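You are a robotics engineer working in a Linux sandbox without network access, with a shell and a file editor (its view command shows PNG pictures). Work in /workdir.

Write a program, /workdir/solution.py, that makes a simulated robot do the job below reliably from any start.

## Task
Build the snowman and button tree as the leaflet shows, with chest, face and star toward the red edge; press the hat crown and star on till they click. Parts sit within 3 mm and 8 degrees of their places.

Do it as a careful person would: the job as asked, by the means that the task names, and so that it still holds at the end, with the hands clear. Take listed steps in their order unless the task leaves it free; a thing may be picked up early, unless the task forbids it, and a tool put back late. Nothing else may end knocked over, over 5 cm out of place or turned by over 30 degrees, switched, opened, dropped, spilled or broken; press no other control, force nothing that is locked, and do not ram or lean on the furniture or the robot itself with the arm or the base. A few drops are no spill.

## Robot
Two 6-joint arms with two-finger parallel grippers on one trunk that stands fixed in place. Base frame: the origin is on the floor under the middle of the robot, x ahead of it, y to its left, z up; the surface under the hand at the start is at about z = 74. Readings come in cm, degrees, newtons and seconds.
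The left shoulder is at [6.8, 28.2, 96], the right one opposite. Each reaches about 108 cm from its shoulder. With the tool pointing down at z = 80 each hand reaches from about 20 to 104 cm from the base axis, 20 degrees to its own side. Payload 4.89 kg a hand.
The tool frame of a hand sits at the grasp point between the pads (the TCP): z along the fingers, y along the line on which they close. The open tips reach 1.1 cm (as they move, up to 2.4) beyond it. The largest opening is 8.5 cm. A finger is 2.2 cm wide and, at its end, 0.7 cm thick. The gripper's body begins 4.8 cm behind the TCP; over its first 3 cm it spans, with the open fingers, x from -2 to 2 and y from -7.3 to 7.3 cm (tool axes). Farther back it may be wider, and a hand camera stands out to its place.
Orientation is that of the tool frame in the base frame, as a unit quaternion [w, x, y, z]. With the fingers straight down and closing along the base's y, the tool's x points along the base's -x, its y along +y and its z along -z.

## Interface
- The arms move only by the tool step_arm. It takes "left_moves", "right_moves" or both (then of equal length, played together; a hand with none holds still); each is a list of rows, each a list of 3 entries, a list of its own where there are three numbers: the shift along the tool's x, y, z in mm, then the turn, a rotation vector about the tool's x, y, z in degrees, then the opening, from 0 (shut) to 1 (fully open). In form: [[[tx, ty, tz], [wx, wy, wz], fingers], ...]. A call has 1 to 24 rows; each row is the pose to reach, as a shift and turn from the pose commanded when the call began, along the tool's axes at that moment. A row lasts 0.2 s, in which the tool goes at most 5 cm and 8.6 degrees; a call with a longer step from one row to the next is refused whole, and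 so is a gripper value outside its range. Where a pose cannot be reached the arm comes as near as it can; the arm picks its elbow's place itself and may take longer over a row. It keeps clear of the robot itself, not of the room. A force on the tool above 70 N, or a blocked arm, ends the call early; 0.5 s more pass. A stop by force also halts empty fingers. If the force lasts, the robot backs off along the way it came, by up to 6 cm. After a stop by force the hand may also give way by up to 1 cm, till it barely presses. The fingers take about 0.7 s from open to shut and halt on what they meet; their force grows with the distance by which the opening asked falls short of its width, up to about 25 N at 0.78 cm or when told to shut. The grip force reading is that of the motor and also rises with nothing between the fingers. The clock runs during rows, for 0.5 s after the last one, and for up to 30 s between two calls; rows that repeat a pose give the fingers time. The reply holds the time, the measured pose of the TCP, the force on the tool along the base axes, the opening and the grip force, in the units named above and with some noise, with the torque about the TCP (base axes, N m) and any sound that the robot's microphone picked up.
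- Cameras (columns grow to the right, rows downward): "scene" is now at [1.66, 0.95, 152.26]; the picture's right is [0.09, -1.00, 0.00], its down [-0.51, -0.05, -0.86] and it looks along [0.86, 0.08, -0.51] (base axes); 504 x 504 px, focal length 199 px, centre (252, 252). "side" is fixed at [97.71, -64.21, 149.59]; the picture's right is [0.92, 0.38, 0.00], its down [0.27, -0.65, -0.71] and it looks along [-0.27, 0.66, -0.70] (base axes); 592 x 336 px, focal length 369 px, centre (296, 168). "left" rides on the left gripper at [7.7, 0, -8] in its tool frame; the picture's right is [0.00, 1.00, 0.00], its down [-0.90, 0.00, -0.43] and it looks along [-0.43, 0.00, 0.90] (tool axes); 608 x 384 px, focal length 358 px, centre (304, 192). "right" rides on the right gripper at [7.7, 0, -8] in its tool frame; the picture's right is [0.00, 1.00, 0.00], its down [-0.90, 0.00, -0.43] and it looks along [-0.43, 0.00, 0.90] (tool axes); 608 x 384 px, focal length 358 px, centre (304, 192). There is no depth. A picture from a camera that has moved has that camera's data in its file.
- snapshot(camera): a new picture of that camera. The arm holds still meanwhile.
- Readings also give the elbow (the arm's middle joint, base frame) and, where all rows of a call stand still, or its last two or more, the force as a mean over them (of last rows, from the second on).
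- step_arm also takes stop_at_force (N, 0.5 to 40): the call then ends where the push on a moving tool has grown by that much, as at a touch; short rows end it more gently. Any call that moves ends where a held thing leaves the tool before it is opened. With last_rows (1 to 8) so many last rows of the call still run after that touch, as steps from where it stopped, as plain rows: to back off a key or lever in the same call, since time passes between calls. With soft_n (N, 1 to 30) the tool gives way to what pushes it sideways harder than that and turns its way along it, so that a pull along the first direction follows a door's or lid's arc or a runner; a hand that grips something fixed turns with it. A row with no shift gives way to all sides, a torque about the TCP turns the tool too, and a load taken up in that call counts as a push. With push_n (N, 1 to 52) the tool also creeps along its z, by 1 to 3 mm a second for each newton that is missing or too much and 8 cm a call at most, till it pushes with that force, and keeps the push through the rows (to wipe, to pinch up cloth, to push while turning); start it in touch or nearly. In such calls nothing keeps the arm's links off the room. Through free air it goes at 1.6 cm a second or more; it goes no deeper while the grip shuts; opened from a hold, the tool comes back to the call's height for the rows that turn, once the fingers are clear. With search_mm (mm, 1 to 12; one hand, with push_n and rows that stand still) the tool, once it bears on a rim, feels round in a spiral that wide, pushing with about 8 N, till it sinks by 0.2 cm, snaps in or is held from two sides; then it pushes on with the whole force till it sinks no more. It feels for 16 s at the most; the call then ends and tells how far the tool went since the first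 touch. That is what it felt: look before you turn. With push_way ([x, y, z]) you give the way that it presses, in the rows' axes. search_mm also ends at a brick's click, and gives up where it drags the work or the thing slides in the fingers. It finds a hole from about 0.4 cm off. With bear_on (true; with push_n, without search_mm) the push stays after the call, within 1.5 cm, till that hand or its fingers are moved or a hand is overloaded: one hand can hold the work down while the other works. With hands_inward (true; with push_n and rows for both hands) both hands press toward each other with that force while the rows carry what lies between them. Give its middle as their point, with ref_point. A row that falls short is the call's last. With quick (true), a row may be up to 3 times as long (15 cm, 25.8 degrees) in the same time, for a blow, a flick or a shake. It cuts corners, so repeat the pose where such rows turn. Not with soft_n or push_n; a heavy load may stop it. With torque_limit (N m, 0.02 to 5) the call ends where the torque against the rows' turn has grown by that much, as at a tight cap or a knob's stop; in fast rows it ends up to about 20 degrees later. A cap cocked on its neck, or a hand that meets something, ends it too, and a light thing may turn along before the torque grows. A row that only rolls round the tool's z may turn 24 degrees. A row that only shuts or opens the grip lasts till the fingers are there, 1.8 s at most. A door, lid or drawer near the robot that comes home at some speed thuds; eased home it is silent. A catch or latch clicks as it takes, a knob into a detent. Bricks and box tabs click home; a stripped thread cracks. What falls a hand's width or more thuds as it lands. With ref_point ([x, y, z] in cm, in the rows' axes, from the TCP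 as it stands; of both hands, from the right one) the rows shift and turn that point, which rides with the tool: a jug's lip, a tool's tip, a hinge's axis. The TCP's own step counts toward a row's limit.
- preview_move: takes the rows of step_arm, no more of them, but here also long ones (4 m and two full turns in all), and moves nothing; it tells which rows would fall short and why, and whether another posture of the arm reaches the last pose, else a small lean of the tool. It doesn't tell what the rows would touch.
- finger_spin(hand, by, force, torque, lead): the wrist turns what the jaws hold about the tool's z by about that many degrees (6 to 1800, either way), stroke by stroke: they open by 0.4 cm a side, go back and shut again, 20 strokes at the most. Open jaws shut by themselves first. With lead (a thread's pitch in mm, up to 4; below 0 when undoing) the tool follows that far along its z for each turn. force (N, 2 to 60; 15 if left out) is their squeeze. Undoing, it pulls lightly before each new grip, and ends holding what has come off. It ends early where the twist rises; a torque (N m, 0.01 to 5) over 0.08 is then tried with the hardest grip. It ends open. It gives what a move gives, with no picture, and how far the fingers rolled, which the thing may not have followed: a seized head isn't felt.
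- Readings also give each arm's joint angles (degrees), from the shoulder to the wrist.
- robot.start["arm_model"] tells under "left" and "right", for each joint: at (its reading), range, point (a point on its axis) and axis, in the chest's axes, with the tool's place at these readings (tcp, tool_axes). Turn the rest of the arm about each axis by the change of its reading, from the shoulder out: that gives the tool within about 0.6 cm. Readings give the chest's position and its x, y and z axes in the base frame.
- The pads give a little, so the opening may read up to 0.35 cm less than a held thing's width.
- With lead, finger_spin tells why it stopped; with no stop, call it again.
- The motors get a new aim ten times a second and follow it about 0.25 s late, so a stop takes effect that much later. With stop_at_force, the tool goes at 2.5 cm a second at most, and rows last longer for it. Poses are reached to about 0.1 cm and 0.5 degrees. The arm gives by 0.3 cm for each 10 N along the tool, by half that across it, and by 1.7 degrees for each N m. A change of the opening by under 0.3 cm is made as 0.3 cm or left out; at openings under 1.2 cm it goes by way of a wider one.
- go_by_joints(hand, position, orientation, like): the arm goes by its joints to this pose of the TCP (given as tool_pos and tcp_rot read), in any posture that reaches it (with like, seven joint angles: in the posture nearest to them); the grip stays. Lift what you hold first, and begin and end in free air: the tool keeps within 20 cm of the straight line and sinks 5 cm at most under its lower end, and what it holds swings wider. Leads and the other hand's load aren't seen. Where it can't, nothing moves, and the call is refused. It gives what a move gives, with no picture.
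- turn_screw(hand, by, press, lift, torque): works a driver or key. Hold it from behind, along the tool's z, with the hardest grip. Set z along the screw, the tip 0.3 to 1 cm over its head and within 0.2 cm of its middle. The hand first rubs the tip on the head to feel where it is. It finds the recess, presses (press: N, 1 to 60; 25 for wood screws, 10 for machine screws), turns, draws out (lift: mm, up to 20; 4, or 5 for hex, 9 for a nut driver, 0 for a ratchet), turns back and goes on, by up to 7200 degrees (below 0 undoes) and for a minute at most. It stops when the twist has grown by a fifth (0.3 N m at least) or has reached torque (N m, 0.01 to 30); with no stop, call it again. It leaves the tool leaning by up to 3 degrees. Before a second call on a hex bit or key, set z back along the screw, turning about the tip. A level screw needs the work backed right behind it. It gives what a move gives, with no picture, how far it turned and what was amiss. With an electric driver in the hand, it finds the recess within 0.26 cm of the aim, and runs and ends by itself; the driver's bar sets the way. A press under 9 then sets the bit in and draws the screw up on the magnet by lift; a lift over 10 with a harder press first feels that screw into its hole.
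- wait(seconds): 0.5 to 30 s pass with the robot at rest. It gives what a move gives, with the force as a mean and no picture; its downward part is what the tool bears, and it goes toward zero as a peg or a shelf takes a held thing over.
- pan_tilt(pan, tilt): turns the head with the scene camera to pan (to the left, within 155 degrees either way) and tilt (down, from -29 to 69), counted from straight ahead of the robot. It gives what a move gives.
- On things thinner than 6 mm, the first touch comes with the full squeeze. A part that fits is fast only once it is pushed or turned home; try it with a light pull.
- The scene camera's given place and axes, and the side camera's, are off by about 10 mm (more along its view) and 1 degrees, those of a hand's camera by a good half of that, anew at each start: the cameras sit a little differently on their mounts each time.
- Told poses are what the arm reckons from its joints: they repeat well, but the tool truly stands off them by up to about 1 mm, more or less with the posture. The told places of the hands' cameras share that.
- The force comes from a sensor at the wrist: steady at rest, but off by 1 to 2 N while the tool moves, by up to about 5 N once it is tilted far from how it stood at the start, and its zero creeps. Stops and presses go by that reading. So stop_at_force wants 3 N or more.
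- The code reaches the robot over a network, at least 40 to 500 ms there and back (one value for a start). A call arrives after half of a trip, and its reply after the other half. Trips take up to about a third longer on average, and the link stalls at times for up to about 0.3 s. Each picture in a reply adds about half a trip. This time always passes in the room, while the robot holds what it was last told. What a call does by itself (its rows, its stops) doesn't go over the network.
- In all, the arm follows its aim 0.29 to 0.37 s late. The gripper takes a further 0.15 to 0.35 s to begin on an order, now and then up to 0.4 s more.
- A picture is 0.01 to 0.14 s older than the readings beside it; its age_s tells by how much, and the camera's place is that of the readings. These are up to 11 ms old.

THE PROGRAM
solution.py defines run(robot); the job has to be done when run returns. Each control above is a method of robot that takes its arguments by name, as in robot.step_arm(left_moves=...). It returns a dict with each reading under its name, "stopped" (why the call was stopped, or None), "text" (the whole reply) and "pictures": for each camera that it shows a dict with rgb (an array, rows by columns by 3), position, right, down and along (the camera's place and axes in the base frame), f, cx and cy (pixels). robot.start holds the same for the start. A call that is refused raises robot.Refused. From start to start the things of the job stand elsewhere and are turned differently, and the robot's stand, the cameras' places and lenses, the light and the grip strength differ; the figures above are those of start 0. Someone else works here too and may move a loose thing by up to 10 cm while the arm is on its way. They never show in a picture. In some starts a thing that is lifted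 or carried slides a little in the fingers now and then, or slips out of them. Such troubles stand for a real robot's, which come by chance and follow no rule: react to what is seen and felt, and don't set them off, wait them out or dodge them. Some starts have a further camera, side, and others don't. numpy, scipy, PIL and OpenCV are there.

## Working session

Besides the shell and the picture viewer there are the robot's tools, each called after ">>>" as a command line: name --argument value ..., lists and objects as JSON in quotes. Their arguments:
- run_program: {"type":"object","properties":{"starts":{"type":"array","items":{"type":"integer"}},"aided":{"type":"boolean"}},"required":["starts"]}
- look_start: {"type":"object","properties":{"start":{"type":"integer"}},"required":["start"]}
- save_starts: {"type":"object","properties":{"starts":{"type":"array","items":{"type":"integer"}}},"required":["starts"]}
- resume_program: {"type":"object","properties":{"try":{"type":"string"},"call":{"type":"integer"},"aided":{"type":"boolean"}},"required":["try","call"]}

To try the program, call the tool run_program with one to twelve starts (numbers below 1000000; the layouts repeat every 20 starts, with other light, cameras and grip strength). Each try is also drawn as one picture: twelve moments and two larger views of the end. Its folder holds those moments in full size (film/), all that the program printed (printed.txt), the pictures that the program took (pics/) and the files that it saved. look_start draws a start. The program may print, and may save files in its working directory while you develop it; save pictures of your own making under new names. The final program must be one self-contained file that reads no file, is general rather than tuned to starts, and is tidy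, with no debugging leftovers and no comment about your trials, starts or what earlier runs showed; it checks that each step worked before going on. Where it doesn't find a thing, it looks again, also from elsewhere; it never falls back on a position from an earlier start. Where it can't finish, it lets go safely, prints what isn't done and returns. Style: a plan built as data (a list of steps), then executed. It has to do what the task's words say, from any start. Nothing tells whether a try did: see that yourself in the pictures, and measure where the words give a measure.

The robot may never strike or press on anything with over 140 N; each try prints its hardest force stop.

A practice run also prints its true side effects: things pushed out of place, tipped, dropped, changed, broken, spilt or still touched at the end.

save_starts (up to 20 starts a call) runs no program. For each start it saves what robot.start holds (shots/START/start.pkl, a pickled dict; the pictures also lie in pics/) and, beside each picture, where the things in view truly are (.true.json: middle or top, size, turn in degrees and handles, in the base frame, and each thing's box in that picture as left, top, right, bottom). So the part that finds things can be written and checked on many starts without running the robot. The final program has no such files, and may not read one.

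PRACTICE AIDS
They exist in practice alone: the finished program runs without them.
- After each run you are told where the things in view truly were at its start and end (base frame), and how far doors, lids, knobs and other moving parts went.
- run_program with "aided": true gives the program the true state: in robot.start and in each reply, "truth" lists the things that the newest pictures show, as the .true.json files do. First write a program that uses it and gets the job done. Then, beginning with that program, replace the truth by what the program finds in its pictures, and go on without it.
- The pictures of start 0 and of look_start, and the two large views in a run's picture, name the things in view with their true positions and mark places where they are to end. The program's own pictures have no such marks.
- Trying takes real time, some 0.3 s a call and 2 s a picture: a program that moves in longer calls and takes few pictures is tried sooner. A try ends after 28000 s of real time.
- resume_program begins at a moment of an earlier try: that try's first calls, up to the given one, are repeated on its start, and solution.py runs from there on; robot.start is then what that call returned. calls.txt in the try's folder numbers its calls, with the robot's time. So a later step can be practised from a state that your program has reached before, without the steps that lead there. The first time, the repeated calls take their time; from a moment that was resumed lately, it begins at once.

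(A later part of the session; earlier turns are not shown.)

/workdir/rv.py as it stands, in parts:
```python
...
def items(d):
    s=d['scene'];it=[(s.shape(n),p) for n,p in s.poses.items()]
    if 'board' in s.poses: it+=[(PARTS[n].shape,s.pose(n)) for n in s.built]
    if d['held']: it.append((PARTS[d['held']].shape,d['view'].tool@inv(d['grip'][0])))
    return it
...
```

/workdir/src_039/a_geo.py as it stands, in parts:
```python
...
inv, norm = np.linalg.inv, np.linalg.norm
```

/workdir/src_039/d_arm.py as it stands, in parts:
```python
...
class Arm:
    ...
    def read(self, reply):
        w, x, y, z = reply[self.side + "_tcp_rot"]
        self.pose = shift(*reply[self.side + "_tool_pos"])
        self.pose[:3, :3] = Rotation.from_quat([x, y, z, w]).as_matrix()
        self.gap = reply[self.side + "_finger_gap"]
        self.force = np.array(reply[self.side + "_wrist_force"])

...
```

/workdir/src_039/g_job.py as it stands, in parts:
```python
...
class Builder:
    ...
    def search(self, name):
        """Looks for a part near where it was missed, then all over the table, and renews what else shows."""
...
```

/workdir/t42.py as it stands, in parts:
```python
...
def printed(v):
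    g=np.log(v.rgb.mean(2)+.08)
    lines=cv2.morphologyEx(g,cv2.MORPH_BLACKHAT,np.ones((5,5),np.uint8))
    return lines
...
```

>>> run_program --starts '[1600,1602,1604,1606,1608,1609,1610,1612,1613,1615,1617,1618]'

```text
start 1600: the program ran to its end; ended at 961 s after 433 calls; force stops 0; side effects: none; picture: runs/041_start1600/film.png
truly, at the start (base frame, cm): snow board middle [82.3, -0.4, 82.6], turned -176.0 degrees; large snowball middle [74.5, 29.8, 76.7], turned -90.0 degrees; snowman chest middle [83.7, 29.8, 76.3], turned -90.0 degrees; scarf ring middle [65.3, 38.3, 75.0], turned -90.0 degrees; snowman head middle [64.6, 21.3, 76.0], turned -90.0 degrees; hat brim middle [74.5, 21.3, 74.9], turned -90.0 degrees; hat band middle [85.3, 37.7, 74.9], turned -47.0 degrees; tree trunk middle [74.5, -15.7, 75.6], turned -90.0 degrees; widest green tree button middle [74.5, -24.2, 75.0], turned -90.0 degrees; widest teal tree button middle [65.3, -15.7, 75.0], turned -90.0 degrees; large green tree button middle [84.2, -28.1, 75.0], turned -119.0 degrees; large teal tree button middle [65.3, -32.7, 75.0], turned -90.0 degrees; medium green tree button middle [90.9, -18.1, 74.5], turned -116.0 degrees; medium teal tree button middle [74.5, -32.7, 75.0], turned -90.0 degrees; small green tree button middle [65.3, -24.2, 75.0], turned -90.0 degrees; small teal tree button middle [85.9, 18.5, 75.0], turned 20.0 degrees
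truly, at the end (base frame, cm): snow board middle [91.6, 2.5, 82.6], turned -178.0 degrees; large snowball middle [97.2, 1.4, 78.2], turned 17.0 degrees; snowman chest middle [97.2, 1.5, 82.2], turned -178.0 degrees; scarf ring middle [97.3, 1.5, 84.6], turned 164.0 degrees; snowman head middle [97.2, 2.2, 86.6], turned -177.0 degrees; hat brim middle [97.3, 1.5, 88.5], turned -38.0 degrees; hat band middle [97.3, 1.5, 89.4], turned -84.0 degrees; tree trunk middle [86.1, 1.1, 77.1], turned -118.0 degrees; widest green tree button middle [86.1, 1.1, 78.7], turned -48.0 degrees; widest teal tree button middle [86.1, 1.1, 79.8], turned -49.0 degrees; large green tree button middle [86.1, 1.1, 80.9], turned -87.0 degrees; large teal tree button middle [86.1, 1.2, 82.0], turned -29.0 degrees; medium green tree button middle [86.1, 1.1, 83.1], turned -103.0 degrees; medium teal tree button middle [86.1, 1.1, 84.2], turned -40.0 degrees; small green tree button middle [86.1, 1.1, 85.3], turned -40.0 degrees; small teal tree button middle [86.1, 1.2, 86.4], turned 21.0 degrees
The snowman and the tree are built.
LEVEL 4 star: middle [86.08, 1.13, 89.62] off [0.06, 0.0, 0.17] tilt 0.4 yaw -3.1 abs 178.7 sup 0.89 | small teal button: middle [86.13, 1.15, 86.49] off [0.01, -0.01, 0.07] tilt 0.0 yaw 0.0 abs -178.2 sup 0.75
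LEVEL 4 hat crown: middle [97.27, 1.46, 91.08] off [0.07, 0.03, 0.21] tilt 2.3 yaw -0.0 abs -178.2 sup 0.92 | hat band: middle [97.32, 1.45, 89.54] off [0.01, 0.04, 0.12] tilt 0.0 yaw 0.0 abs -178.2 sup 0.69
LEVEL 4 gift: middle [91.59, 5.23, 77.26] off [0.03, 0.08, 0.09] tilt 0.0 yaw -1.7 abs -179.9 sup 0.61

start 1602: the program ran to its end; ended at 791 s after 406 calls; force stops 0; side effects: none; picture: runs/041_start1602/film.png
truly, at the start (base frame, cm): snow board middle [75.8, -3.5, 82.6], turned -97.0 degrees; large snowball middle [69.9, 23.7, 76.7], turned -91.0 degrees; snowman chest middle [79.1, 23.5, 76.3], turned -91.0 degrees; scarf ring middle [60.9, 32.3, 75.0], turned -91.0 degrees; snowman head middle [60.0, 15.3, 76.0], turned -91.0 degrees; hat brim middle [69.8, 15.2, 74.9], turned -91.0 degrees; hat band middle [79.3, 32.0, 74.9], turned -91.0 degrees; tree trunk middle [68.8, -21.7, 75.6], turned -88.0 degrees; widest green tree button middle [69.0, -30.2, 75.0], turned -88.0 degrees; widest teal tree button middle [59.6, -22.0, 75.0], turned -88.0 degrees; large green tree button middle [86.6, -39.5, 74.5], turned -97.0 degrees; large teal tree button middle [60.1, -39.0, 75.0], turned -88.0 degrees; medium green tree button middle [89.7, -14.3, 74.5], turned -40.0 degrees; medium teal tree button middle [69.3, -38.7, 75.0], turned -88.0 degrees; small green tree button middle [59.9, -30.5, 75.0], turned -88.0 degrees; small teal tree button middle [82.7, 15.8, 75.0], turned 121.0 degrees
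truly, at the end (base frame, cm): snow board middle [76.2, -2.1, 82.6], turned -96.0 degrees; large snowball middle [77.9, 3.3, 78.2], turned -107.0 degrees; snowman chest middle [77.9, 3.4, 82.2], turned -98.0 degrees; scarf ring middle [77.9, 3.4, 84.6], turned -151.0 degrees; snowman head middle [77.2, 3.4, 86.6], turned -94.0 degrees; hat brim middle [77.9, 3.3, 88.5], turned -126.0 degrees; hat band middle [78.0, 3.3, 89.4], turned -118.0 degrees; tree trunk middle [76.8, -7.7, 77.1], turned -96.0 degrees; widest green tree button middle [76.7, -7.8, 78.7], turned -74.0 degrees; widest teal tree button middle [76.8, -7.8, 79.8], turned -106.0 degrees; large green tree button middle [76.8, -7.8, 80.9], turned -51.0 degrees; large teal tree button middle [76.7, -7.8, 82.0], turned -76.0 degrees; medium green tree button middle [76.7, -7.8, 83.1], turned -16.0 degrees; medium teal tree button middle [76.7, -7.8, 84.2], turned -75.0 degrees; small green tree button middle [76.7, -7.7, 85.3], turned -94.0 degrees; small teal tree button middle [76.8, -7.9, 86.4], turned 75.0 degrees
   [left 0.10 of depth 10.80, caught False, wary True, force [-2.6 -2.7  1.5]]
chest: the chest did not go down its post; trying again
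The snowman and the tree are built.
LEVEL 4 star: middle [76.71, -7.71, 89.57] off [0.01, 0.06, 0.19] tilt 0.5 yaw 2.2 abs -94.1 sup 0.91 | small teal button: middle [76.72, -7.76, 86.44] off [0.06, 0.07, 0.09] tilt 0.0 yaw 0.0 abs -96.3 sup 0.75
LEVEL 4 hat crown: middle [77.92, 3.41, 91.01] off [0.02, 0.04, 0.21] tilt 1.1 yaw 0.0 abs -96.3 sup 0.97 | hat band: middle [77.96, 3.43, 89.47] off [-0.0, 0.07, 0.12] tilt 0.0 yaw 0.0 abs -96.3 sup 0.68
LEVEL 4 gift: middle [73.38, -1.67, 77.18] off [-0.03, 0.08, 0.08] tilt 0.0 yaw 0.5 abs -95.9 sup 0.76

start 1604: the program ran to its end; ended at 801 s after 402 calls; force stops 0; side effects: none; picture: runs/041_start1604/film.png
truly, at the start (base frame, cm): snow board middle [59.4, -4.8, 82.6], turned -169.0 degrees; large snowball middle [54.7, 23.5, 76.7], turned -86.0 degrees; snowman chest middle [63.9, 24.1, 76.3], turned -86.0 degrees; scarf ring middle [45.0, 31.3, 75.0], turned -86.0 degrees; snowman head middle [45.5, 14.3, 76.0], turned -86.0 degrees; hat brim middle [55.4, 15.0, 74.9], turned -86.0 degrees; hat band middle [63.1, 31.3, 74.9], turned 24.0 degrees; tree trunk middle [53.9, -21.8, 75.6], turned -98.0 degrees; widest green tree button middle [52.6, -30.2, 75.0], turned -98.0 degrees; widest teal tree button middle [44.8, -20.5, 75.0], turned -98.0 degrees; large green tree button middle [63.5, -31.8, 75.0], turned -11.0 degrees; large teal tree button middle [42.3, -37.3, 75.0], turned -98.0 degrees; medium green tree button middle [82.4, -20.5, 74.5], turned 69.0 degrees; medium teal tree button middle [51.4, -38.6, 75.0], turned -98.0 degrees; small green tree button middle [43.5, -28.9, 75.0], turned -98.0 degrees; small teal tree button middle [65.7, 14.2, 75.0], turned -49.0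 degrees
truly, at the end (base frame, cm): snow board middle [59.2, -5.1, 82.6], turned -169.0 degrees; large snowball middle [64.9, -5.2, 78.2], turned -92.0 degrees; snowman chest middle [64.9, -5.2, 82.2], turned -169.0 degrees; scarf ring middle [64.9, -5.2, 84.6], turned -134.0 degrees; snowman head middle [64.9, -4.6, 86.6], turned -168.0 degrees; hat brim middle [65.0, -5.2, 88.5], turned -116.0 degrees; hat band middle [65.0, -5.2, 89.4], turned -24.0 degrees; tree trunk middle [54.1, -7.3, 77.1], turned -67.0 degrees; widest green tree button middle [53.9, -7.3, 78.7], turned -97.0 degrees; widest teal tree button middle [54.0, -7.4, 79.8], turned -88.0 degrees; large green tree button middle [54.0, -7.4, 80.9], turned 10.0 degrees; large teal tree button middle [53.9, -7.4, 82.0], turned -57.0 degrees; medium green tree button middle [53.9, -7.4, 83.1], turned 50.0 degrees; medium teal tree button middle [54.0, -7.3, 84.2], turned -101.0 degrees; small green tree button middle [53.9, -7.4, 85.3], turned -68.0 degrees; small teal tree button middle [54.0, -7.4, 86.4], turned -98.0 degrees
gift: the gift is no longer under the fingers; trying again
The snowman and the tree are built.
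LEVEL 4 star: middle [53.95, -7.37, 89.59] off [-0.38, -0.03, 0.2] tilt 0.5 yaw 2.9 abs -165.9 sup 0.85 | small teal button: middle [53.91, -7.48, 86.46] off [-0.33, 0.07, 0.1] tilt 0.0 yaw -0.0 abs -168.8 sup 0.71
LEVEL 4 hat crown: middle [64.94, -5.21, 91.08] off [-0.38, -0.03, 0.27] tilt 1.2 yaw -0.0 abs -168.8 sup 0.93 | hat band: middle [64.95, -5.3, 89.52] off [-0.37, 0.07, 0.16] tilt 0.0 yaw -0.0 abs -168.8 sup 0.68
LEVEL 4 gift: middle [58.7, -2.43, 77.23] off [-0.4, 0.04, 0.12] tilt 0.0 yaw 0.3 abs -168.5 sup 0.73

start 1606: the program ran to its end; ended at 914 s after 432 calls; force stops 0; side effects: none; picture: runs/041_start1606/film.png
truly, at the start (base frame, cm): snow board middle [59.5, 3.4, 82.6], turned 63.0 degrees; large snowball middle [59.5, 29.8, 76.7], turned -90.0 degrees; snowman chest middle [68.7, 29.8, 76.3], turned -90.0 degrees; scarf ring middle [50.3, 38.3, 75.0], turned -90.0 degrees; snowman head middle [49.7, 21.3, 76.0], turned -90.0 degrees; hat brim middle [59.5, 21.3, 74.9], turned -90.0 degrees; hat band middle [69.8, 39.6, 74.9], turned 40.0 degrees; tree trunk middle [59.2, -16.3, 75.6], turned -92.0 degrees; widest green tree button middle [59.0, -24.8, 75.0], turned -92.0 degrees; widest teal tree button middle [50.0, -16.0, 75.0], turned -92.0 degrees; large green tree button middle [76.2, -16.7, 74.5], turned -81.0 degrees; large teal tree button middle [49.5, -33.0, 75.0], turned -92.0 degrees; medium green tree button middle [68.1, -25.1, 75.0], turned -92.0 degrees; medium teal tree button middle [58.7, -33.3, 75.0], turned -92.0 degrees; small green tree button middle [49.8, -24.5, 75.0], turned -92.0 degrees; small teal tree button middle [72.4, 19.4, 75.0], turned -161.0 degrees
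truly, at the end (base frame, cm): snow board middle [59.3, 3.2, 82.6], turned 64.0 degrees; large snowball middle [55.9, -1.4, 78.2], turned -117.0 degrees; snowman chest middle [55.9, -1.4, 82.2], turned 64.0 degrees; scarf ring middle [55.9, -1.4, 84.6], turned -125.0 degrees; snowman head middle [56.5, -1.6, 86.6], turned 64.0 degrees; hat brim middle [55.8, -1.4, 88.5], turned -107.0 degrees; hat band middle [55.9, -1.4, 89.4], turned -26.0 degrees; tree trunk middle [60.7, 8.7, 77.1], turned -79.0 degrees; widest green tree button middle [60.7, 8.7, 78.7], turned -57.0 degrees; widest teal tree button middle [60.7, 8.7, 79.8], turned -69.0 degrees; large green tree button middle [60.7, 8.7, 80.9], turned -57.0 degrees; large teal tree button middle [60.7, 8.7, 82.0], turned -38.0 degrees; medium green tree button middle [60.7, 8.7, 83.1], turned -58.0 degrees; medium teal tree button middle [60.7, 8.7, 84.2], turned -39.0 degrees; small green tree button middle [60.7, 8.8, 85.3], turned -49.0 degrees; small teal tree button middle [60.7, 8.7, 86.4], turned -175.0 degrees
gift: the gift is no longer under the fingers; trying again
The snowman and the tree are built.
LEVEL 4 star: middle [60.69, 8.71, 89.57] off [0.02, 0.01, 0.17] tilt 0.3 yaw 1.8 abs 66.3 sup 0.87 | small teal button: middle [60.72, 8.66, 86.31] off [-0.01, -0.02, -0.06] tilt 0.0 yaw 0.0 abs 64.4 sup 0.74
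LEVEL 4 hat crown: middle [55.81, -1.38, 91.0] off [0.01, 0.06, 0.17] tilt 0.8 yaw 0.0 abs 64.4 sup 0.87 | hat band: middle [55.89, -1.45, 89.47] off [-0.02, -0.03, 0.09] tilt 0.0 yaw 0.0 abs 64.4 sup 0.67
LEVEL 4 gift: middle [61.86, 1.93, 77.18] off [0.0, 0.04, 0.06] tilt 0.0 yaw 0.0 abs 64.5 sup 0.72

start 1608: the program ran to its end; ended at 820 s after 404 calls; force stops 0; side effects: none; picture: runs/041_start1608/film.png
truly, at the start (base frame, cm): snow board middle [53.1, -0.9, 82.6], turned 177.0 degrees; large snowball middle [54.0, 23.4, 76.7], turned -83.0 degrees; snowman chest middle [64.2, 21.2, 76.3], turned -1.0 degrees; scarf ring middle [43.9, 30.7, 75.0], turned -83.0 degrees; snowman head middle [45.3, 13.7, 76.0], turned -83.0 degrees; hat brim middle [55.1, 14.9, 74.9], turned -83.0 degrees; hat band middle [63.8, 31.4, 74.9], turned 103.0 degrees; tree trunk middle [54.5, -20.7, 75.6], turned -90.0 degrees; widest green tree button middle [54.5, -29.2, 75.0], turned -90.0 degrees; widest teal tree button middle [45.3, -20.7, 75.0], turned -90.0 degrees; large green tree button middle [64.5, -26.3, 75.0], turned 25.0 degrees; large teal tree button middle [45.3, -37.7, 75.0], turned -90.0 degrees; medium green tree button middle [75.8, -20.6, 74.5], turned -11.0 degrees; medium teal tree button middle [54.5, -37.7, 75.0], turned -90.0 degrees; small green tree button middle [45.3, -29.2, 75.0], turned -90.0 degrees; small teal tree button middle [64.9, 14.4, 75.0], turned 88.0 degrees
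truly, at the end (base frame, cm): snow board middle [53.1, -0.9, 82.6], turned 177.0 degrees; large snowball middle [58.7, -2.3, 78.2], turned -104.0 degrees; snowman chest middle [58.6, -2.3, 82.2], turned 177.0 degrees; scarf ring middle [58.6, -2.4, 84.6], turned -127.0 degrees; snowman head middle [58.7, -1.8, 86.6], turned 177.0 degrees; hat brim middle [58.6, -2.4, 88.5], turned -98.0 degrees; hat band middle [58.6, -2.4, 89.4], turned 51.0 degrees; tree trunk middle [47.4, -1.7, 77.1], turned -53.0 degrees; widest green tree button middle [47.5, -1.8, 78.7], turned -102.0 degrees; widest teal tree button middle [47.4, -1.7, 79.8], turned -63.0 degrees; large green tree button middle [47.4, -1.8, 80.9], turned 32.0 degrees; large teal tree button middle [47.4, -1.8, 82.0], turned -84.0 degrees; medium green tree button middle [47.4, -1.8, 83.1], turned -33.0 degrees; medium teal tree button middle [47.4, -1.8, 84.2], turned -83.0 degrees; small green tree button middle [47.4, -1.8, 85.3], turned -62.0 degrees; small teal tree button middle [47.5, -1.7, 86.4], turned 45.0 degrees
star: the star slipped out of the fingers; trying again
The snowman and the tree are built.
LEVEL 4 star: middle [47.4, -1.74, 89.58] off [-0.04, -0.01, 0.08] tilt 0.3 yaw 0.7 abs 177.6 sup 0.77 | small teal button: middle [47.4, -1.66, 86.43] off [-0.03, -0.1, -0.04] tilt 0.0 yaw 0.0 abs 176.9 sup 0.63
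LEVEL 4 hat crown: middle [58.6, -2.33, 91.05] off [-0.05, -0.02, 0.13] tilt 0.3 yaw -0.0 abs 176.9 sup 0.93 | hat band: middle [58.51, -2.41, 89.5] off [0.03, 0.06, 0.03] tilt 0.0 yaw 0.0 abs 176.9 sup 0.67
LEVEL 4 gift: middle [53.19, 1.94, 77.23] off [-0.03, 0.0, 0.01] tilt 0.0 yaw -0.8 abs 176.1 sup 0.75

start 1609: the program ran to its end; ended at 837 s after 393 calls; force stops 0; side effects: none; picture: runs/041_start1609/film.png
truly, at the start (base frame, cm): snow board middle [62.3, -1.5, 82.6], turned 8.0 degrees; large snowball middle [65.0, 28.0, 76.7], turned -89.0 degrees; snowman chest middle [74.7, 26.2, 76.3], turned 9.0 degrees; scarf ring middle [55.6, 36.3, 75.0], turned -89.0 degrees; snowman head middle [55.3, 19.3, 76.0], turned -89.0 degrees; hat brim middle [65.1, 19.5, 74.9], turned -89.0 degrees; hat band middle [77.4, 34.1, 74.9], turned 96.0 degrees; tree trunk middle [63.5, -24.4, 75.6], turned -92.0 degrees; widest green tree button middle [63.3, -32.9, 75.0], turned -92.0 degrees; widest teal tree button middle [54.3, -24.1, 75.0], turned -92.0 degrees; large green tree button middle [72.7, -24.6, 75.0], turned -92.0 degrees; large teal tree button middle [53.9, -41.1, 75.0], turned -92.0 degrees; medium green tree button middle [81.6, -22.1, 74.5], turned 178.0 degrees; medium teal tree button middle [63.1, -41.4, 75.0], turned -92.0 degrees; small green tree button middle [54.1, -32.6, 75.0], turned -92.0 degrees; small teal tree button middle [74.3, 19.6, 75.0], turned -89.0 degrees
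truly, at the end (base frame, cm): snow board middle [62.4, -1.5, 82.6], turned 9.0 degrees; large snowball middle [56.7, -1.1, 78.2], turned -88.0 degrees; snowman chest middle [56.7, -1.1, 82.2], turned 9.0 degrees; scarf ring middle [56.7, -1.0, 84.6], turned -120.0 degrees; snowman head middle [56.8, -1.7, 86.6], turned 9.0 degrees; hat brim middle [56.7, -1.0, 88.5], turned -110.0 degrees; hat band middle [56.7, -1.0, 89.4], turned 44.0 degrees; tree trunk middle [67.8, 0.7, 77.1], turned -85.0 degrees; widest green tree button middle [67.8, 0.6, 78.7], turned -73.0 degrees; widest teal tree button middle [67.7, 0.6, 79.8], turned -94.0 degrees; large green tree button middle [67.8, 0.6, 80.9], turned -84.0 degrees; large teal tree button middle [67.8, 0.7, 82.0], turned -83.0 degrees; medium green tree button middle [67.8, 0.5, 83.1], turned -155.0 degrees; medium teal tree button middle [67.8, 0.6, 84.2], turned -74.0 degrees; small green tree button middle [67.8, 0.6, 85.3], turned -95.0 degrees; small teal tree button middle [67.7, 0.6, 86.4], turned -111.0 degrees
The snowman and the tree are built.
LEVEL 4 star: middle [67.8, 0.7, 89.61] off [0.02, 0.06, 0.14] tilt 0.4 yaw 3.7 abs 12.4 sup 0.90 | small teal button: middle [67.75, 0.75, 86.48] off [-0.03, 0.12, 0.05] tilt 0.0 yaw -0.0 abs 8.8 sup 0.74
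LEVEL 4 hat crown: middle [56.7, -1.0, 91.03] off [-0.01, 0.07, 0.14] tilt 0.8 yaw -0.0 abs 8.8 sup 0.89 | hat band: middle [56.76, -0.96, 89.52] off [0.05, 0.1, 0.09] tilt 0.0 yaw -0.0 abs 8.8 sup 0.68
LEVEL 4 gift: middle [62.86, -4.04, 77.22] off [0.01, 0.13, 0.04] tilt 0.0 yaw 0.0 abs 8.8 sup 0.73

start 1610: the program ran to its end; ended at 869 s after 428 calls; force stops 0; side effects: none; picture: runs/041_start1610/film.png
truly, at the start (base frame, cm): snow board middle [78.7, 2.2, 82.6], turned 0.0 degrees; large snowball middle [72.6, 31.0, 76.7], turned -98.0 degrees; snowman chest middle [84.1, 31.2, 76.3], turned -141.0 degrees; scarf ring middle [64.8, 40.7, 75.0], turned -98.0 degrees; snowman head middle [61.6, 24.0, 76.0], turned -98.0 degrees; hat brim middle [71.4, 22.6, 74.9], turned -98.0 degrees; hat band middle [83.6, 39.1, 74.9], turned -83.0 degrees; tree trunk middle [71.4, -14.1, 75.6], turned -78.0 degrees; widest green tree button middle [73.2, -22.4, 75.0], turned -78.0 degrees; widest teal tree button middle [62.4, -16.0, 75.0], turned -78.0 degrees; large green tree button middle [83.4, -18.4, 75.0], turned 16.0 degrees; large teal tree button middle [66.0, -32.6, 75.0], turned -78.0 degrees; medium green tree button middle [83.5, -26.4, 75.0], turned -85.0 degrees; medium teal tree button middle [74.9, -30.7, 75.0], turned -78.0 degrees; small green tree button middle [64.2, -24.3, 75.0], turned -78.0 degrees; small teal tree button middle [83.8, 19.1, 75.0], turned -98.0 degrees
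truly, at the end (base frame, cm): snow board middle [78.8, 2.2, 82.6], turned 1.0 degrees; large snowball middle [73.3, 3.3, 78.2], turned -115.0 degrees; snowman chest middle [73.3, 3.4, 82.2], turned 0.0 degrees; scarf ring middle [73.3, 3.4, 84.6], turned -168.0 degrees; snowman head middle [73.3, 2.7, 86.6], turned 1.0 degrees; hat brim middle [73.3, 3.3, 88.5], turned -108.0 degrees; hat band middle [73.2, 3.3, 89.4], turned -134.0 degrees; tree trunk middle [84.5, 3.4, 77.1], turned -99.0 degrees; widest green tree button middle [84.5, 3.4, 78.7], turned -87.0 degrees; widest teal tree button middle [84.4, 3.5, 79.8], turned -106.0 degrees; large green tree button middle [84.5, 3.4, 80.9], turned 16.0 degrees; large teal tree button middle [84.5, 3.5, 82.0], turned -88.0 degrees; medium green tree button middle [84.5, 3.4, 83.1], turned -86.0 degrees; medium teal tree button middle [84.5, 3.4, 84.2], turned -87.0 degrees; small green tree button middle [84.5, 3.5, 85.3], turned -106.0 degrees; small teal tree button middle [84.5, 3.4, 86.4], turned -97.0 degrees
The snowman and the tree are built.
LEVEL 4 star: middle [84.47, 3.43, 89.6] off [0.03, 0.04, 0.17] tilt 0.3 yaw 2.2 abs 2.8 sup 0.90 | small teal button: middle [84.49, 3.39, 86.46] off [0.04, -0.0, 0.06] tilt 0.0 yaw 0.0 abs 0.5 sup 0.75
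LEVEL 4 hat crown: middle [73.26, 3.31, 91.04] off [0.01, 0.02, 0.2] tilt 2.3 yaw 0.0 abs 0.5 sup 0.95 | hat band: middle [73.2, 3.24, 89.49] off [-0.05, -0.04, 0.1] tilt 0.0 yaw 0.0 abs 0.5 sup 0.69
LEVEL 4 gift: middle [78.95, -0.52, 77.13] off [0.06, 0.14, -0.01] tilt 0.0 yaw 0.6 abs 1.1 sup 0.59

start 1612: the program ran to its end; ended at 780 s after 393 calls; force stops 0; side effects: none; picture: runs/041_start1612/film.png
truly, at the start (base frame, cm): snow board middle [56.4, -2.2, 82.6], turned 5.0 degrees; large snowball middle [53.7, 24.7, 76.7], turned -93.0 degrees; snowman chest middle [62.9, 24.3, 76.3], turned -93.0 degrees; scarf ring middle [44.9, 33.6, 75.0], turned -93.0 degrees; snowman head middle [43.5, 16.6, 76.0], turned -93.0 degrees; hat brim middle [53.4, 16.2, 74.9], turned -93.0 degrees; hat band middle [63.3, 32.8, 74.9], turned -93.0 degrees; tree trunk middle [53.8, -19.9, 75.6], turned -99.0 degrees; widest green tree button middle [52.5, -28.3, 75.0], turned -99.0 degrees; widest teal tree button middle [44.7, -18.5, 75.0], turned -99.0 degrees; large green tree button middle [73.4, -14.6, 74.5], turned -135.0 degrees; large teal tree button middle [42.0, -35.3, 75.0], turned -99.0 degrees; medium green tree button middle [72.9, -24.6, 74.5], turned -171.0 degrees; medium teal tree button middle [51.1, -36.7, 75.0], turned -99.0 degrees; small green tree button middle [43.4, -26.9, 75.0], turned -99.0 degrees; small teal tree button middle [64.9, 12.6, 75.0], turned -120.0 degrees
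truly, at the end (base frame, cm): snow board middle [56.4, -2.1, 82.6], turned 5.0 degrees; large snowball middle [50.8, -1.5, 78.2], turned -87.0 degrees; snowman chest middle [50.7, -1.4, 82.2], turned 4.0 degrees; scarf ring middle [50.8, -1.4, 84.6], turned -146.0 degrees; snowman head middle [50.8, -2.0, 86.6], turned 5.0 degrees; hat brim middle [50.7, -1.5, 88.5], turned -108.0 degrees; hat band middle [50.7, -1.4, 89.4], turned -87.0 degrees; tree trunk middle [61.9, -0.5, 77.1], turned -84.0 degrees; widest green tree button middle [61.8, -0.5, 78.7], turned -84.0 degrees; widest teal tree button middle [61.8, -0.4, 79.8], turned -105.0 degrees; large green tree button middle [61.9, -0.5, 80.9], turned -120.0 degrees; large teal tree button middle [61.9, -0.5, 82.0], turned -103.0 degrees; medium green tree button middle [61.9, -0.5, 83.1], turned -156.0 degrees; medium teal tree button middle [61.9, -0.5, 84.2], turned -93.0 degrees; small green tree button middle [61.9, -0.5, 85.3], turned -114.0 degrees; small teal tree button middle [61.9, -0.5, 86.4], turned -126.0 degrees
The snowman and the tree are built.
LEVEL 4 star: middle [61.91, -0.54, 89.64] off [0.05, 0.04, 0.2] tilt 0.4 yaw 2.6 abs 7.5 sup 0.90 | small teal button: middle [61.91, -0.55, 86.49] off [0.04, 0.03, 0.08] tilt 0.0 yaw -0.0 abs 5.0 sup 0.77
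LEVEL 4 hat crown: middle [50.75, -1.51, 91.08] off [0.04, 0.04, 0.22] tilt 0.9 yaw -0.0 abs 5.0 sup 0.90 | hat band: middle [50.68, -1.49, 89.53] off [-0.03, 0.06, 0.13] tilt 0.0 yaw -0.0 abs 5.0 sup 0.71
LEVEL 4 gift: middle [56.66, -4.99, 77.26] off [0.03, 0.06, 0.1] tilt 0.0 yaw 0.6 abs 5.6 sup 0.60

start 1613: the program ran to its end; ended at 963 s after 410 calls; force stops 0; side effects: none; picture: runs/041_start1613/film.png
truly, at the start (base frame, cm): snow board middle [68.4, 7.0, 82.6], turned 25.0 degrees; large snowball middle [69.5, 34.8, 76.7], turned -90.0 degrees; snowman chest middle [78.7, 34.7, 76.3], turned -90.0 degrees; scarf ring middle [60.4, 43.3, 75.0], turned -90.0 degrees; snowman head middle [59.6, 26.3, 76.0], turned -90.0 degrees; hat brim middle [69.5, 26.3, 74.9], turned -90.0 degrees; hat band middle [78.8, 43.2, 74.9], turned -90.0 degrees; tree trunk middle [67.7, -13.8, 75.6], turned -91.0 degrees; widest green tree button middle [67.5, -22.3, 75.0], turned -91.0 degrees; widest teal tree button middle [58.5, -13.6, 75.0], turned -91.0 degrees; large green tree button middle [86.3, -16.1, 74.5], turned -8.0 degrees; large teal tree button middle [58.2, -30.6, 75.0], turned -91.0 degrees; medium green tree button middle [86.2, -8.4, 74.5], turned -122.0 degrees; medium teal tree button middle [67.4, -30.8, 75.0], turned -91.0 degrees; small green tree button middle [58.3, -22.1, 75.0], turned -91.0 degrees; small teal tree button middle [78.0, 27.6, 75.0], turned -148.0 degrees
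truly, at the end (base frame, cm): snow board middle [68.3, 7.0, 82.6], turned 24.0 degrees; large snowball middle [62.7, 5.8, 78.2], turned -92.0 degrees; snowman chest middle [62.7, 5.8, 82.2], turned 25.0 degrees; scarf ring middle [62.7, 5.8, 84.6], turned -106.0 degrees; snowman head middle [63.0, 5.1, 86.6], turned 24.0 degrees; hat brim middle [62.7, 5.7, 88.5], turned -94.0 degrees; hat band middle [62.7, 5.7, 89.4], turned -147.0 degrees; tree trunk middle [72.9, 10.3, 77.1], turned -55.0 degrees; widest green tree button middle [72.8, 10.4, 78.7], turned -97.0 degrees; widest teal tree button middle [72.8, 10.3, 79.8], turned -117.0 degrees; large green tree button middle [72.9, 10.3, 80.9], turned 28.0 degrees; large teal tree button middle [72.9, 10.3, 82.0], turned -86.0 degrees; medium green tree button middle [72.9, 10.3, 83.1], turned -87.0 degrees; medium teal tree button middle [72.9, 10.3, 84.2], turned -99.0 degrees; small green tree button middle [72.9, 10.3, 85.3], turned -119.0 degrees; small teal tree button middle [72.8, 10.4, 86.4], turned -161.0 degrees
The snowman and the tree are built.
LEVEL 4 star: middle [72.88, 10.27, 89.5] off [0.12, 0.03, 0.1] tilt 0.5 yaw 2.4 abs 26.6 sup 0.86 | small teal button: middle [72.81, 10.18, 86.39] off [0.01, -0.02, 0.02] tilt 0.0 yaw -0.0 abs 24.2 sup 0.73
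LEVEL 4 hat crown: middle [62.64, 5.68, 90.94] off [0.09, 0.03, 0.12] tilt 2.3 yaw -0.0 abs 24.2 sup 0.91 | hat band: middle [62.67, 5.58, 89.47] off [0.08, -0.08, 0.09] tilt 0.0 yaw -0.0 abs 24.2 sup 0.68
LEVEL 4 gift: middle [69.4, 4.24, 77.17] off [0.07, -0.05, 0.05] tilt 0.0 yaw -0.1 abs 24.1 sup 0.72

start 1615: the program ran to its end; ended at 788 s after 397 calls; force stops 0; side effects: none; picture: runs/041_start1615/film.png
truly, at the start (base frame, cm): snow board middle [76.9, -1.5, 82.6], turned -74.0 degrees; large snowball middle [74.5, 26.4, 76.7], turned -93.0 degrees; snowman chest middle [83.7, 25.9, 76.3], turned -93.0 degrees; scarf ring middle [65.8, 35.4, 75.0], turned -93.0 degrees; snowman head middle [64.2, 18.5, 76.0], turned -93.0 degrees; hat brim middle [74.1, 17.9, 74.9], turned -93.0 degrees; hat band middle [84.2, 34.4, 74.9], turned -93.0 degrees; tree trunk middle [74.5, -20.7, 75.6], turned -90.0 degrees; widest green tree button middle [74.5, -29.2, 75.0], turned -90.0 degrees; widest teal tree button middle [65.3, -20.7, 75.0], turned -90.0 degrees; large green tree button middle [91.6, -32.8, 74.5], turned 169.0 degrees; large teal tree button middle [65.3, -37.7, 75.0], turned -90.0 degrees; medium green tree button middle [93.7, -15.4, 74.5], turned -81.0 degrees; medium teal tree button middle [74.5, -37.7, 75.0], turned -90.0 degrees; small green tree button middle [65.3, -29.2, 75.0], turned -90.0 degrees; small teal tree button middle [86.5, 17.4, 75.0], turned 105.0 degrees
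truly, at the end (base frame, cm): snow board middle [76.9, -1.4, 82.6], turned -74.0 degrees; large snowball middle [76.5, 4.3, 78.2], turned -107.0 degrees; snowman chest middle [76.5, 4.3, 82.2], turned -74.0 degrees; scarf ring middle [76.4, 4.2, 84.6], turned -137.0 degrees; snowman head middle [75.8, 4.1, 86.6], turned -74.0 degrees; hat brim middle [76.5, 4.3, 88.5], turned -88.0 degrees; hat band middle [76.4, 4.3, 89.4], turned -125.0 degrees; tree trunk middle [79.6, -6.4, 77.1], turned -93.0 degrees; widest green tree button middle [79.5, -6.4, 78.7], turned -84.0 degrees; widest teal tree button middle [79.5, -6.5, 79.8], turned -118.0 degrees; large green tree button middle [79.6, -6.5, 80.9], turned -165.0 degrees; large teal tree button middle [79.6, -6.5, 82.0], turned -73.0 degrees; medium green tree button middle [79.5, -6.4, 83.1], turned -54.0 degrees; medium teal tree button middle [79.5, -6.4, 84.2], turned -85.0 degrees; small green tree button middle [79.5, -6.4, 85.3], turned -103.0 degrees; small teal tree button middle [79.5, -6.4, 86.4], turned 92.0 degrees
The snowman and the tree are built.
LEVEL 4 star: middle [79.56, -6.48, 89.62] off [0.01, 0.07, 0.25] tilt 1.3 yaw 0.8 abs -73.0 sup 0.91 | small teal button: middle [79.54, -6.42, 86.48] off [-0.05, 0.06, 0.14] tilt 0.0 yaw -0.0 abs -73.9 sup 0.75
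LEVEL 4 hat crown: middle [76.48, 4.26, 91.07] off [0.04, 0.09, 0.28] tilt 2.1 yaw -0.0 abs -73.9 sup 0.88 | hat band: middle [76.44, 4.3, 89.54] off [-0.01, 0.06, 0.2] tilt 0.0 yaw -0.0 abs -73.9 sup 0.67
LEVEL 4 gift: middle [74.18, -2.12, 77.24] off [-0.06, 0.1, 0.15] tilt 0.0 yaw -0.2 abs -74.0 sup 0.88

start 1617: the program ran to its end; ended at 823 s after 419 calls; force stops 0; side effects: none; picture: runs/041_start1617/film.png
truly, at the start (base frame, cm): snow board middle [67.6, 2.4, 82.6], turned 1.0 degrees; large snowball middle [64.6, 30.6, 76.7], turned -93.0 degrees; snowman chest middle [75.1, 27.4, 76.3], turned -1.0 degrees; scarf ring middle [55.8, 39.5, 75.0], turned -93.0 degrees; snowman head middle [54.3, 22.6, 76.0], turned -93.0 degrees; hat brim middle [64.2, 22.1, 74.9], turned -93.0 degrees; hat band middle [76.6, 35.8, 74.9], turned 74.0 degrees; tree trunk middle [61.8, -16.9, 75.6], turned -84.0 degrees; widest green tree button middle [62.6, -25.4, 75.0], turned -84.0 degrees; widest teal tree button middle [52.6, -17.8, 75.0], turned -84.0 degrees; large green tree button middle [73.0, -18.0, 75.0], turned -44.0 degrees; large teal tree button middle [54.3, -34.7, 75.0], turned -84.0 degrees; medium green tree button middle [88.7, -11.7, 74.5], turned 125.0 degrees; medium teal tree button middle [63.5, -33.8, 75.0], turned -84.0 degrees; small green tree button middle [53.5, -26.3, 75.0], turned -84.0 degrees; small teal tree button middle [73.3, 21.7, 75.0], turned -93.0 degrees
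truly, at the end (base frame, cm): snow board middle [67.7, 2.3, 82.6], turned 1.0 degrees; large snowball middle [62.1, 3.3, 78.2], turned -91.0 degrees; snowman chest middle [62.0, 3.4, 82.2], turned 1.0 degrees; scarf ring middle [62.0, 3.3, 84.6], turned -133.0 degrees; snowman head middle [62.1, 2.7, 86.6], turned 1.0 degrees; hat brim middle [62.1, 3.3, 88.5], turned -111.0 degrees; hat band middle [62.1, 3.3, 89.4], turned 36.0 degrees; tree trunk middle [73.3, 3.6, 77.1], turned -76.0 degrees; widest green tree button middle [73.2, 3.6, 78.7], turned -93.0 degrees; widest teal tree button middle [73.3, 3.7, 79.8], turned -113.0 degrees; large green tree button middle [73.2, 3.6, 80.9], turned -33.0 degrees; large teal tree button middle [73.2, 3.6, 82.0], turned -75.0 degrees; medium green tree button middle [73.2, 3.6, 83.1], turned 156.0 degrees; medium teal tree button middle [73.2, 3.7, 84.2], turned -93.0 degrees; small green tree button middle [73.2, 3.7, 85.3], turned -86.0 degrees; small teal tree button middle [73.2, 3.6, 86.4], turned -112.0 degrees
trunk: the trunk is no longer under the fingers; trying again
The snowman and the tree are built.
LEVEL 4 star: middle [73.19, 3.68, 89.53] off [0.04, -0.07, 0.12] tilt 0.1 yaw 1.7 abs 3.3 sup 0.91 | small teal button: middle [73.16, 3.65, 86.39] off [0.01, -0.1, 0.01] tilt 0.0 yaw -0.0 abs 1.6 sup 0.75
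LEVEL 4 hat crown: middle [61.98, 3.37, 91.01] off [0.02, -0.06, 0.18] tilt 1.9 yaw -0.0 abs 1.6 sup 0.96 | hat band: middle [61.99, 3.31, 89.47] off [0.03, -0.12, 0.09] tilt 0.0 yaw -0.0 abs 1.6 sup 0.66
LEVEL 4 gift: middle [67.71, -0.47, 77.17] off [0.04, -0.06, 0.04] tilt 0.0 yaw 0.2 abs 1.8 sup 0.74

start 1618: the program ran to its end; ended at 787 s after 418 calls; force stops 0; side effects: none; picture: runs/041_start1618/film.png
truly, at the start (base frame, cm): snow board middle [64.8, -0.8, 82.6], turned -141.0 degrees; large snowball middle [64.6, 26.1, 76.7], turned -95.0 degrees; snowman chest middle [73.8, 25.4, 76.3], turned -95.0 degrees; scarf ring middle [56.1, 35.3, 75.0], turned -95.0 degrees; snowman head middle [54.1, 18.5, 76.0], turned -95.0 degrees; hat brim middle [63.9, 17.7, 74.9], turned -95.0 degrees; hat band middle [74.5, 33.8, 74.9], turned -95.0 degrees; tree trunk middle [63.7, -21.4, 75.6], turned -91.0 degrees; widest green tree button middle [63.6, -29.9, 75.0], turned -91.0 degrees; widest teal tree button middle [54.5, -21.3, 75.0], turned -91.0 degrees; large green tree button middle [82.4, -15.0, 74.5], turned -148.0 degrees; large teal tree button middle [54.3, -38.3, 75.0], turned -91.0 degrees; medium green tree button middle [75.9, -32.4, 75.0], turned -149.0 degrees; medium teal tree button middle [63.5, -38.4, 75.0], turned -91.0 degrees; small green tree button middle [54.4, -29.8, 75.0], turned -91.0 degrees; small teal tree button middle [73.1, 16.9, 75.0], turned -95.0 degrees
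truly, at the end (base frame, cm): snow board middle [64.8, -0.6, 82.6], turned -141.0 degrees; large snowball middle [69.9, 2.1, 78.2], turned -108.0 degrees; snowman chest middle [69.8, 2.1, 82.2], turned -141.0 degrees; scarf ring middle [69.9, 2.1, 84.6], turned -144.0 degrees; snowman head middle [69.4, 2.6, 86.6], turned -141.0 degrees; hat brim middle [69.8, 2.1, 88.5], turned -112.0 degrees; hat band middle [69.9, 2.0, 89.4], turned -125.0 degrees; tree trunk middle [61.2, -5.0, 77.1], turned -60.0 degrees; widest green tree button middle [61.2, -5.0, 78.7], turned -78.0 degrees; widest teal tree button middle [61.2, -5.0, 79.8], turned -82.0 degrees; large green tree button middle [61.2, -5.0, 80.9], turned -109.0 degrees; large teal tree button middle [61.2, -5.0, 82.0], turned -81.0 degrees; medium green tree button middle [61.2, -5.0, 83.1], turned -100.0 degrees; medium teal tree button middle [61.3, -5.0, 84.2], turned -59.0 degrees; small green tree button middle [61.2, -5.0, 85.3], turned -71.0 degrees; small teal tree button middle [61.2, -5.0, 86.4], turned -115.0 degrees
widest green button: the widest green button is no longer under the fingers; trying again
The snowman and the tree are built.
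LEVEL 4 star: middle [61.22, -4.98, 89.6] off [-0.28, 0.08, 0.2] tilt 0.8 yaw 1.7 abs -139.1 sup 0.90 | small teal button: middle [61.12, -4.92, 86.46] off [-0.24, -0.04, 0.09] tilt 0.0 yaw -0.0 abs -140.8 sup 0.76
LEVEL 4 hat crown: middle [69.89, 2.11, 90.99] off [-0.28, 0.06, 0.18] tilt 2.6 yaw 0.0 abs -140.8 sup 0.93 | hat band: middle [69.83, 2.13, 89.49] off [-0.24, 0.01, 0.13] tilt 0.0 yaw -0.0 abs -140.8 sup 0.66
LEVEL 4 gift: middle [62.99, 1.74, 77.22] off [-0.3, -0.02, 0.11] tilt 0.0 yaw -0.2 abs -141.0 sup 0.74
```

```bash
cd /workdir && cp final_039.py solution.py && md5sum solution.py
```

```text
ba25eac181fac5b34b76bfd99f8aa57d  solution.py
```

```bash
cd /workdir && cat > meas3.py <<'EOF'
import re,glob,numpy as np,cv2
B={1600:(91.6,2.5,-178),1602:(76.2,-2.1,-96),1604:(59.2,-5.1,-169),1606:(59.3,3.2,64),1608:(53.1,-.9,177),1609:(62.4,-1.5,9),1610:(78.8,2.2,1),1612:(56.4,-2.1,5),1613:(68.3,7,24),1615:(76.9,-1.4,-74),1617:(67.7,2.3,1),1618:(64.8,-.6,-141)}
N={'star':(5.6,1.2,89.48),'hat crown':(-5.6,1.2,90.9),'gift':(0,-2.8,77.2)}
ims=[]
for s,(x,y,a) in B.items():
    t=open(f'runs/041_start{s}/printed.txt').read();c,n=np.cos(np.radians(a)),np.sin(np.radians(a));o=[]
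    for k,(u,v,z) in N.items():
        m=re.search(r'LEVEL \d '+k+r': middle (\[.*?\]) off .*? tilt (\S+) yaw \S+ abs (\S+)',t)
        d=np.array(eval(m[1]))-[x+c*u-n*v,y+n*u+c*v,z]
        o.append(f"{k} {10*np.linalg.norm(d):.1f} mm tilt {m[2]}"+(f" turn {(float(m[3])-a+180)%360-180:+.1f}" if k!='hat crown' else ''))
    print(s,' | '.join(o))
    im=cv2.imread(f'runs/041_start{s}/level.png');col=np.vstack([im[0:300,30:270],im[300:600,30:270]]);cv2.putText(col,str(s),(5,20),0,.7,(0,0,255),2);ims.append(col)
cv2.imwrite('v/level_041.png',np.vstack([np.hstack(ims[:6]),np.hstack(ims[6:])]))
EOF
python meas3.py; ls runs/041_start1600/film
```

```text
1600 star 1.5 mm tilt 0.4 turn -3.3 | hat crown 1.9 mm tilt 2.3 | gift 1.3 mm tilt 0.0 turn -1.9
1602 star 1.6 mm tilt 0.5 turn +1.9 | hat crown 1.4 mm tilt 1.1 | gift 1.4 mm tilt 0.0 turn +0.1
1604 star 1.1 mm tilt 0.5 turn +3.1 | hat crown 1.8 mm tilt 1.2 | gift 0.9 mm tilt 0.0 turn +0.5
1606 star 1.0 mm tilt 0.3 turn +2.3 | hat crown 1.3 mm tilt 0.8 | gift 0.6 mm tilt 0.0 turn +0.5
1608 star 1.3 mm tilt 0.3 turn +0.6 | hat crown 1.6 mm tilt 0.3 | gift 0.8 mm tilt 0.0 turn -0.9
1609 star 2.0 mm tilt 0.4 turn +3.4 | hat crown 2.3 mm tilt 0.8 | gift 2.3 mm tilt 0.0 turn -0.2
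1610 star 1.7 mm tilt 0.3 turn +1.8 | hat crown 1.6 mm tilt 2.3 | gift 1.5 mm tilt 0.0 turn +0.1
1612 star 2.1 mm tilt 0.4 turn +2.5 | hat crown 2.2 mm tilt 0.9 | gift 1.2 mm tilt 0.0 turn +0.6
1613 star 1.2 mm tilt 0.5 turn +2.6 | hat crown 1.5 mm tilt 2.3 | gift 2.1 mm tilt 0.0 turn +0.1
1615 star 1.5 mm tilt 1.3 turn +1.0 | hat crown 1.8 mm tilt 2.1 | gift 0.7 mm tilt 0.0 turn +0.0
1617 star 1.3 mm tilt 0.1 turn +2.3 | hat crown 1.5 mm tilt 1.9 | gift 0.6 mm tilt 0.0 turn +0.8
1618 star 1.4 mm tilt 0.8 turn +1.9 | hat crown 1.5 mm tilt 2.6 | gift 1.7 mm tilt 0.0 turn +0.0
00_0s.png
01_24s.png
02_67s.png
03_94s.png
04_173s.png
05_224s.png
06_318s.png
07_396s.png
08_547s.png
09_675s.png
10_884s.png
11_961s.png
```

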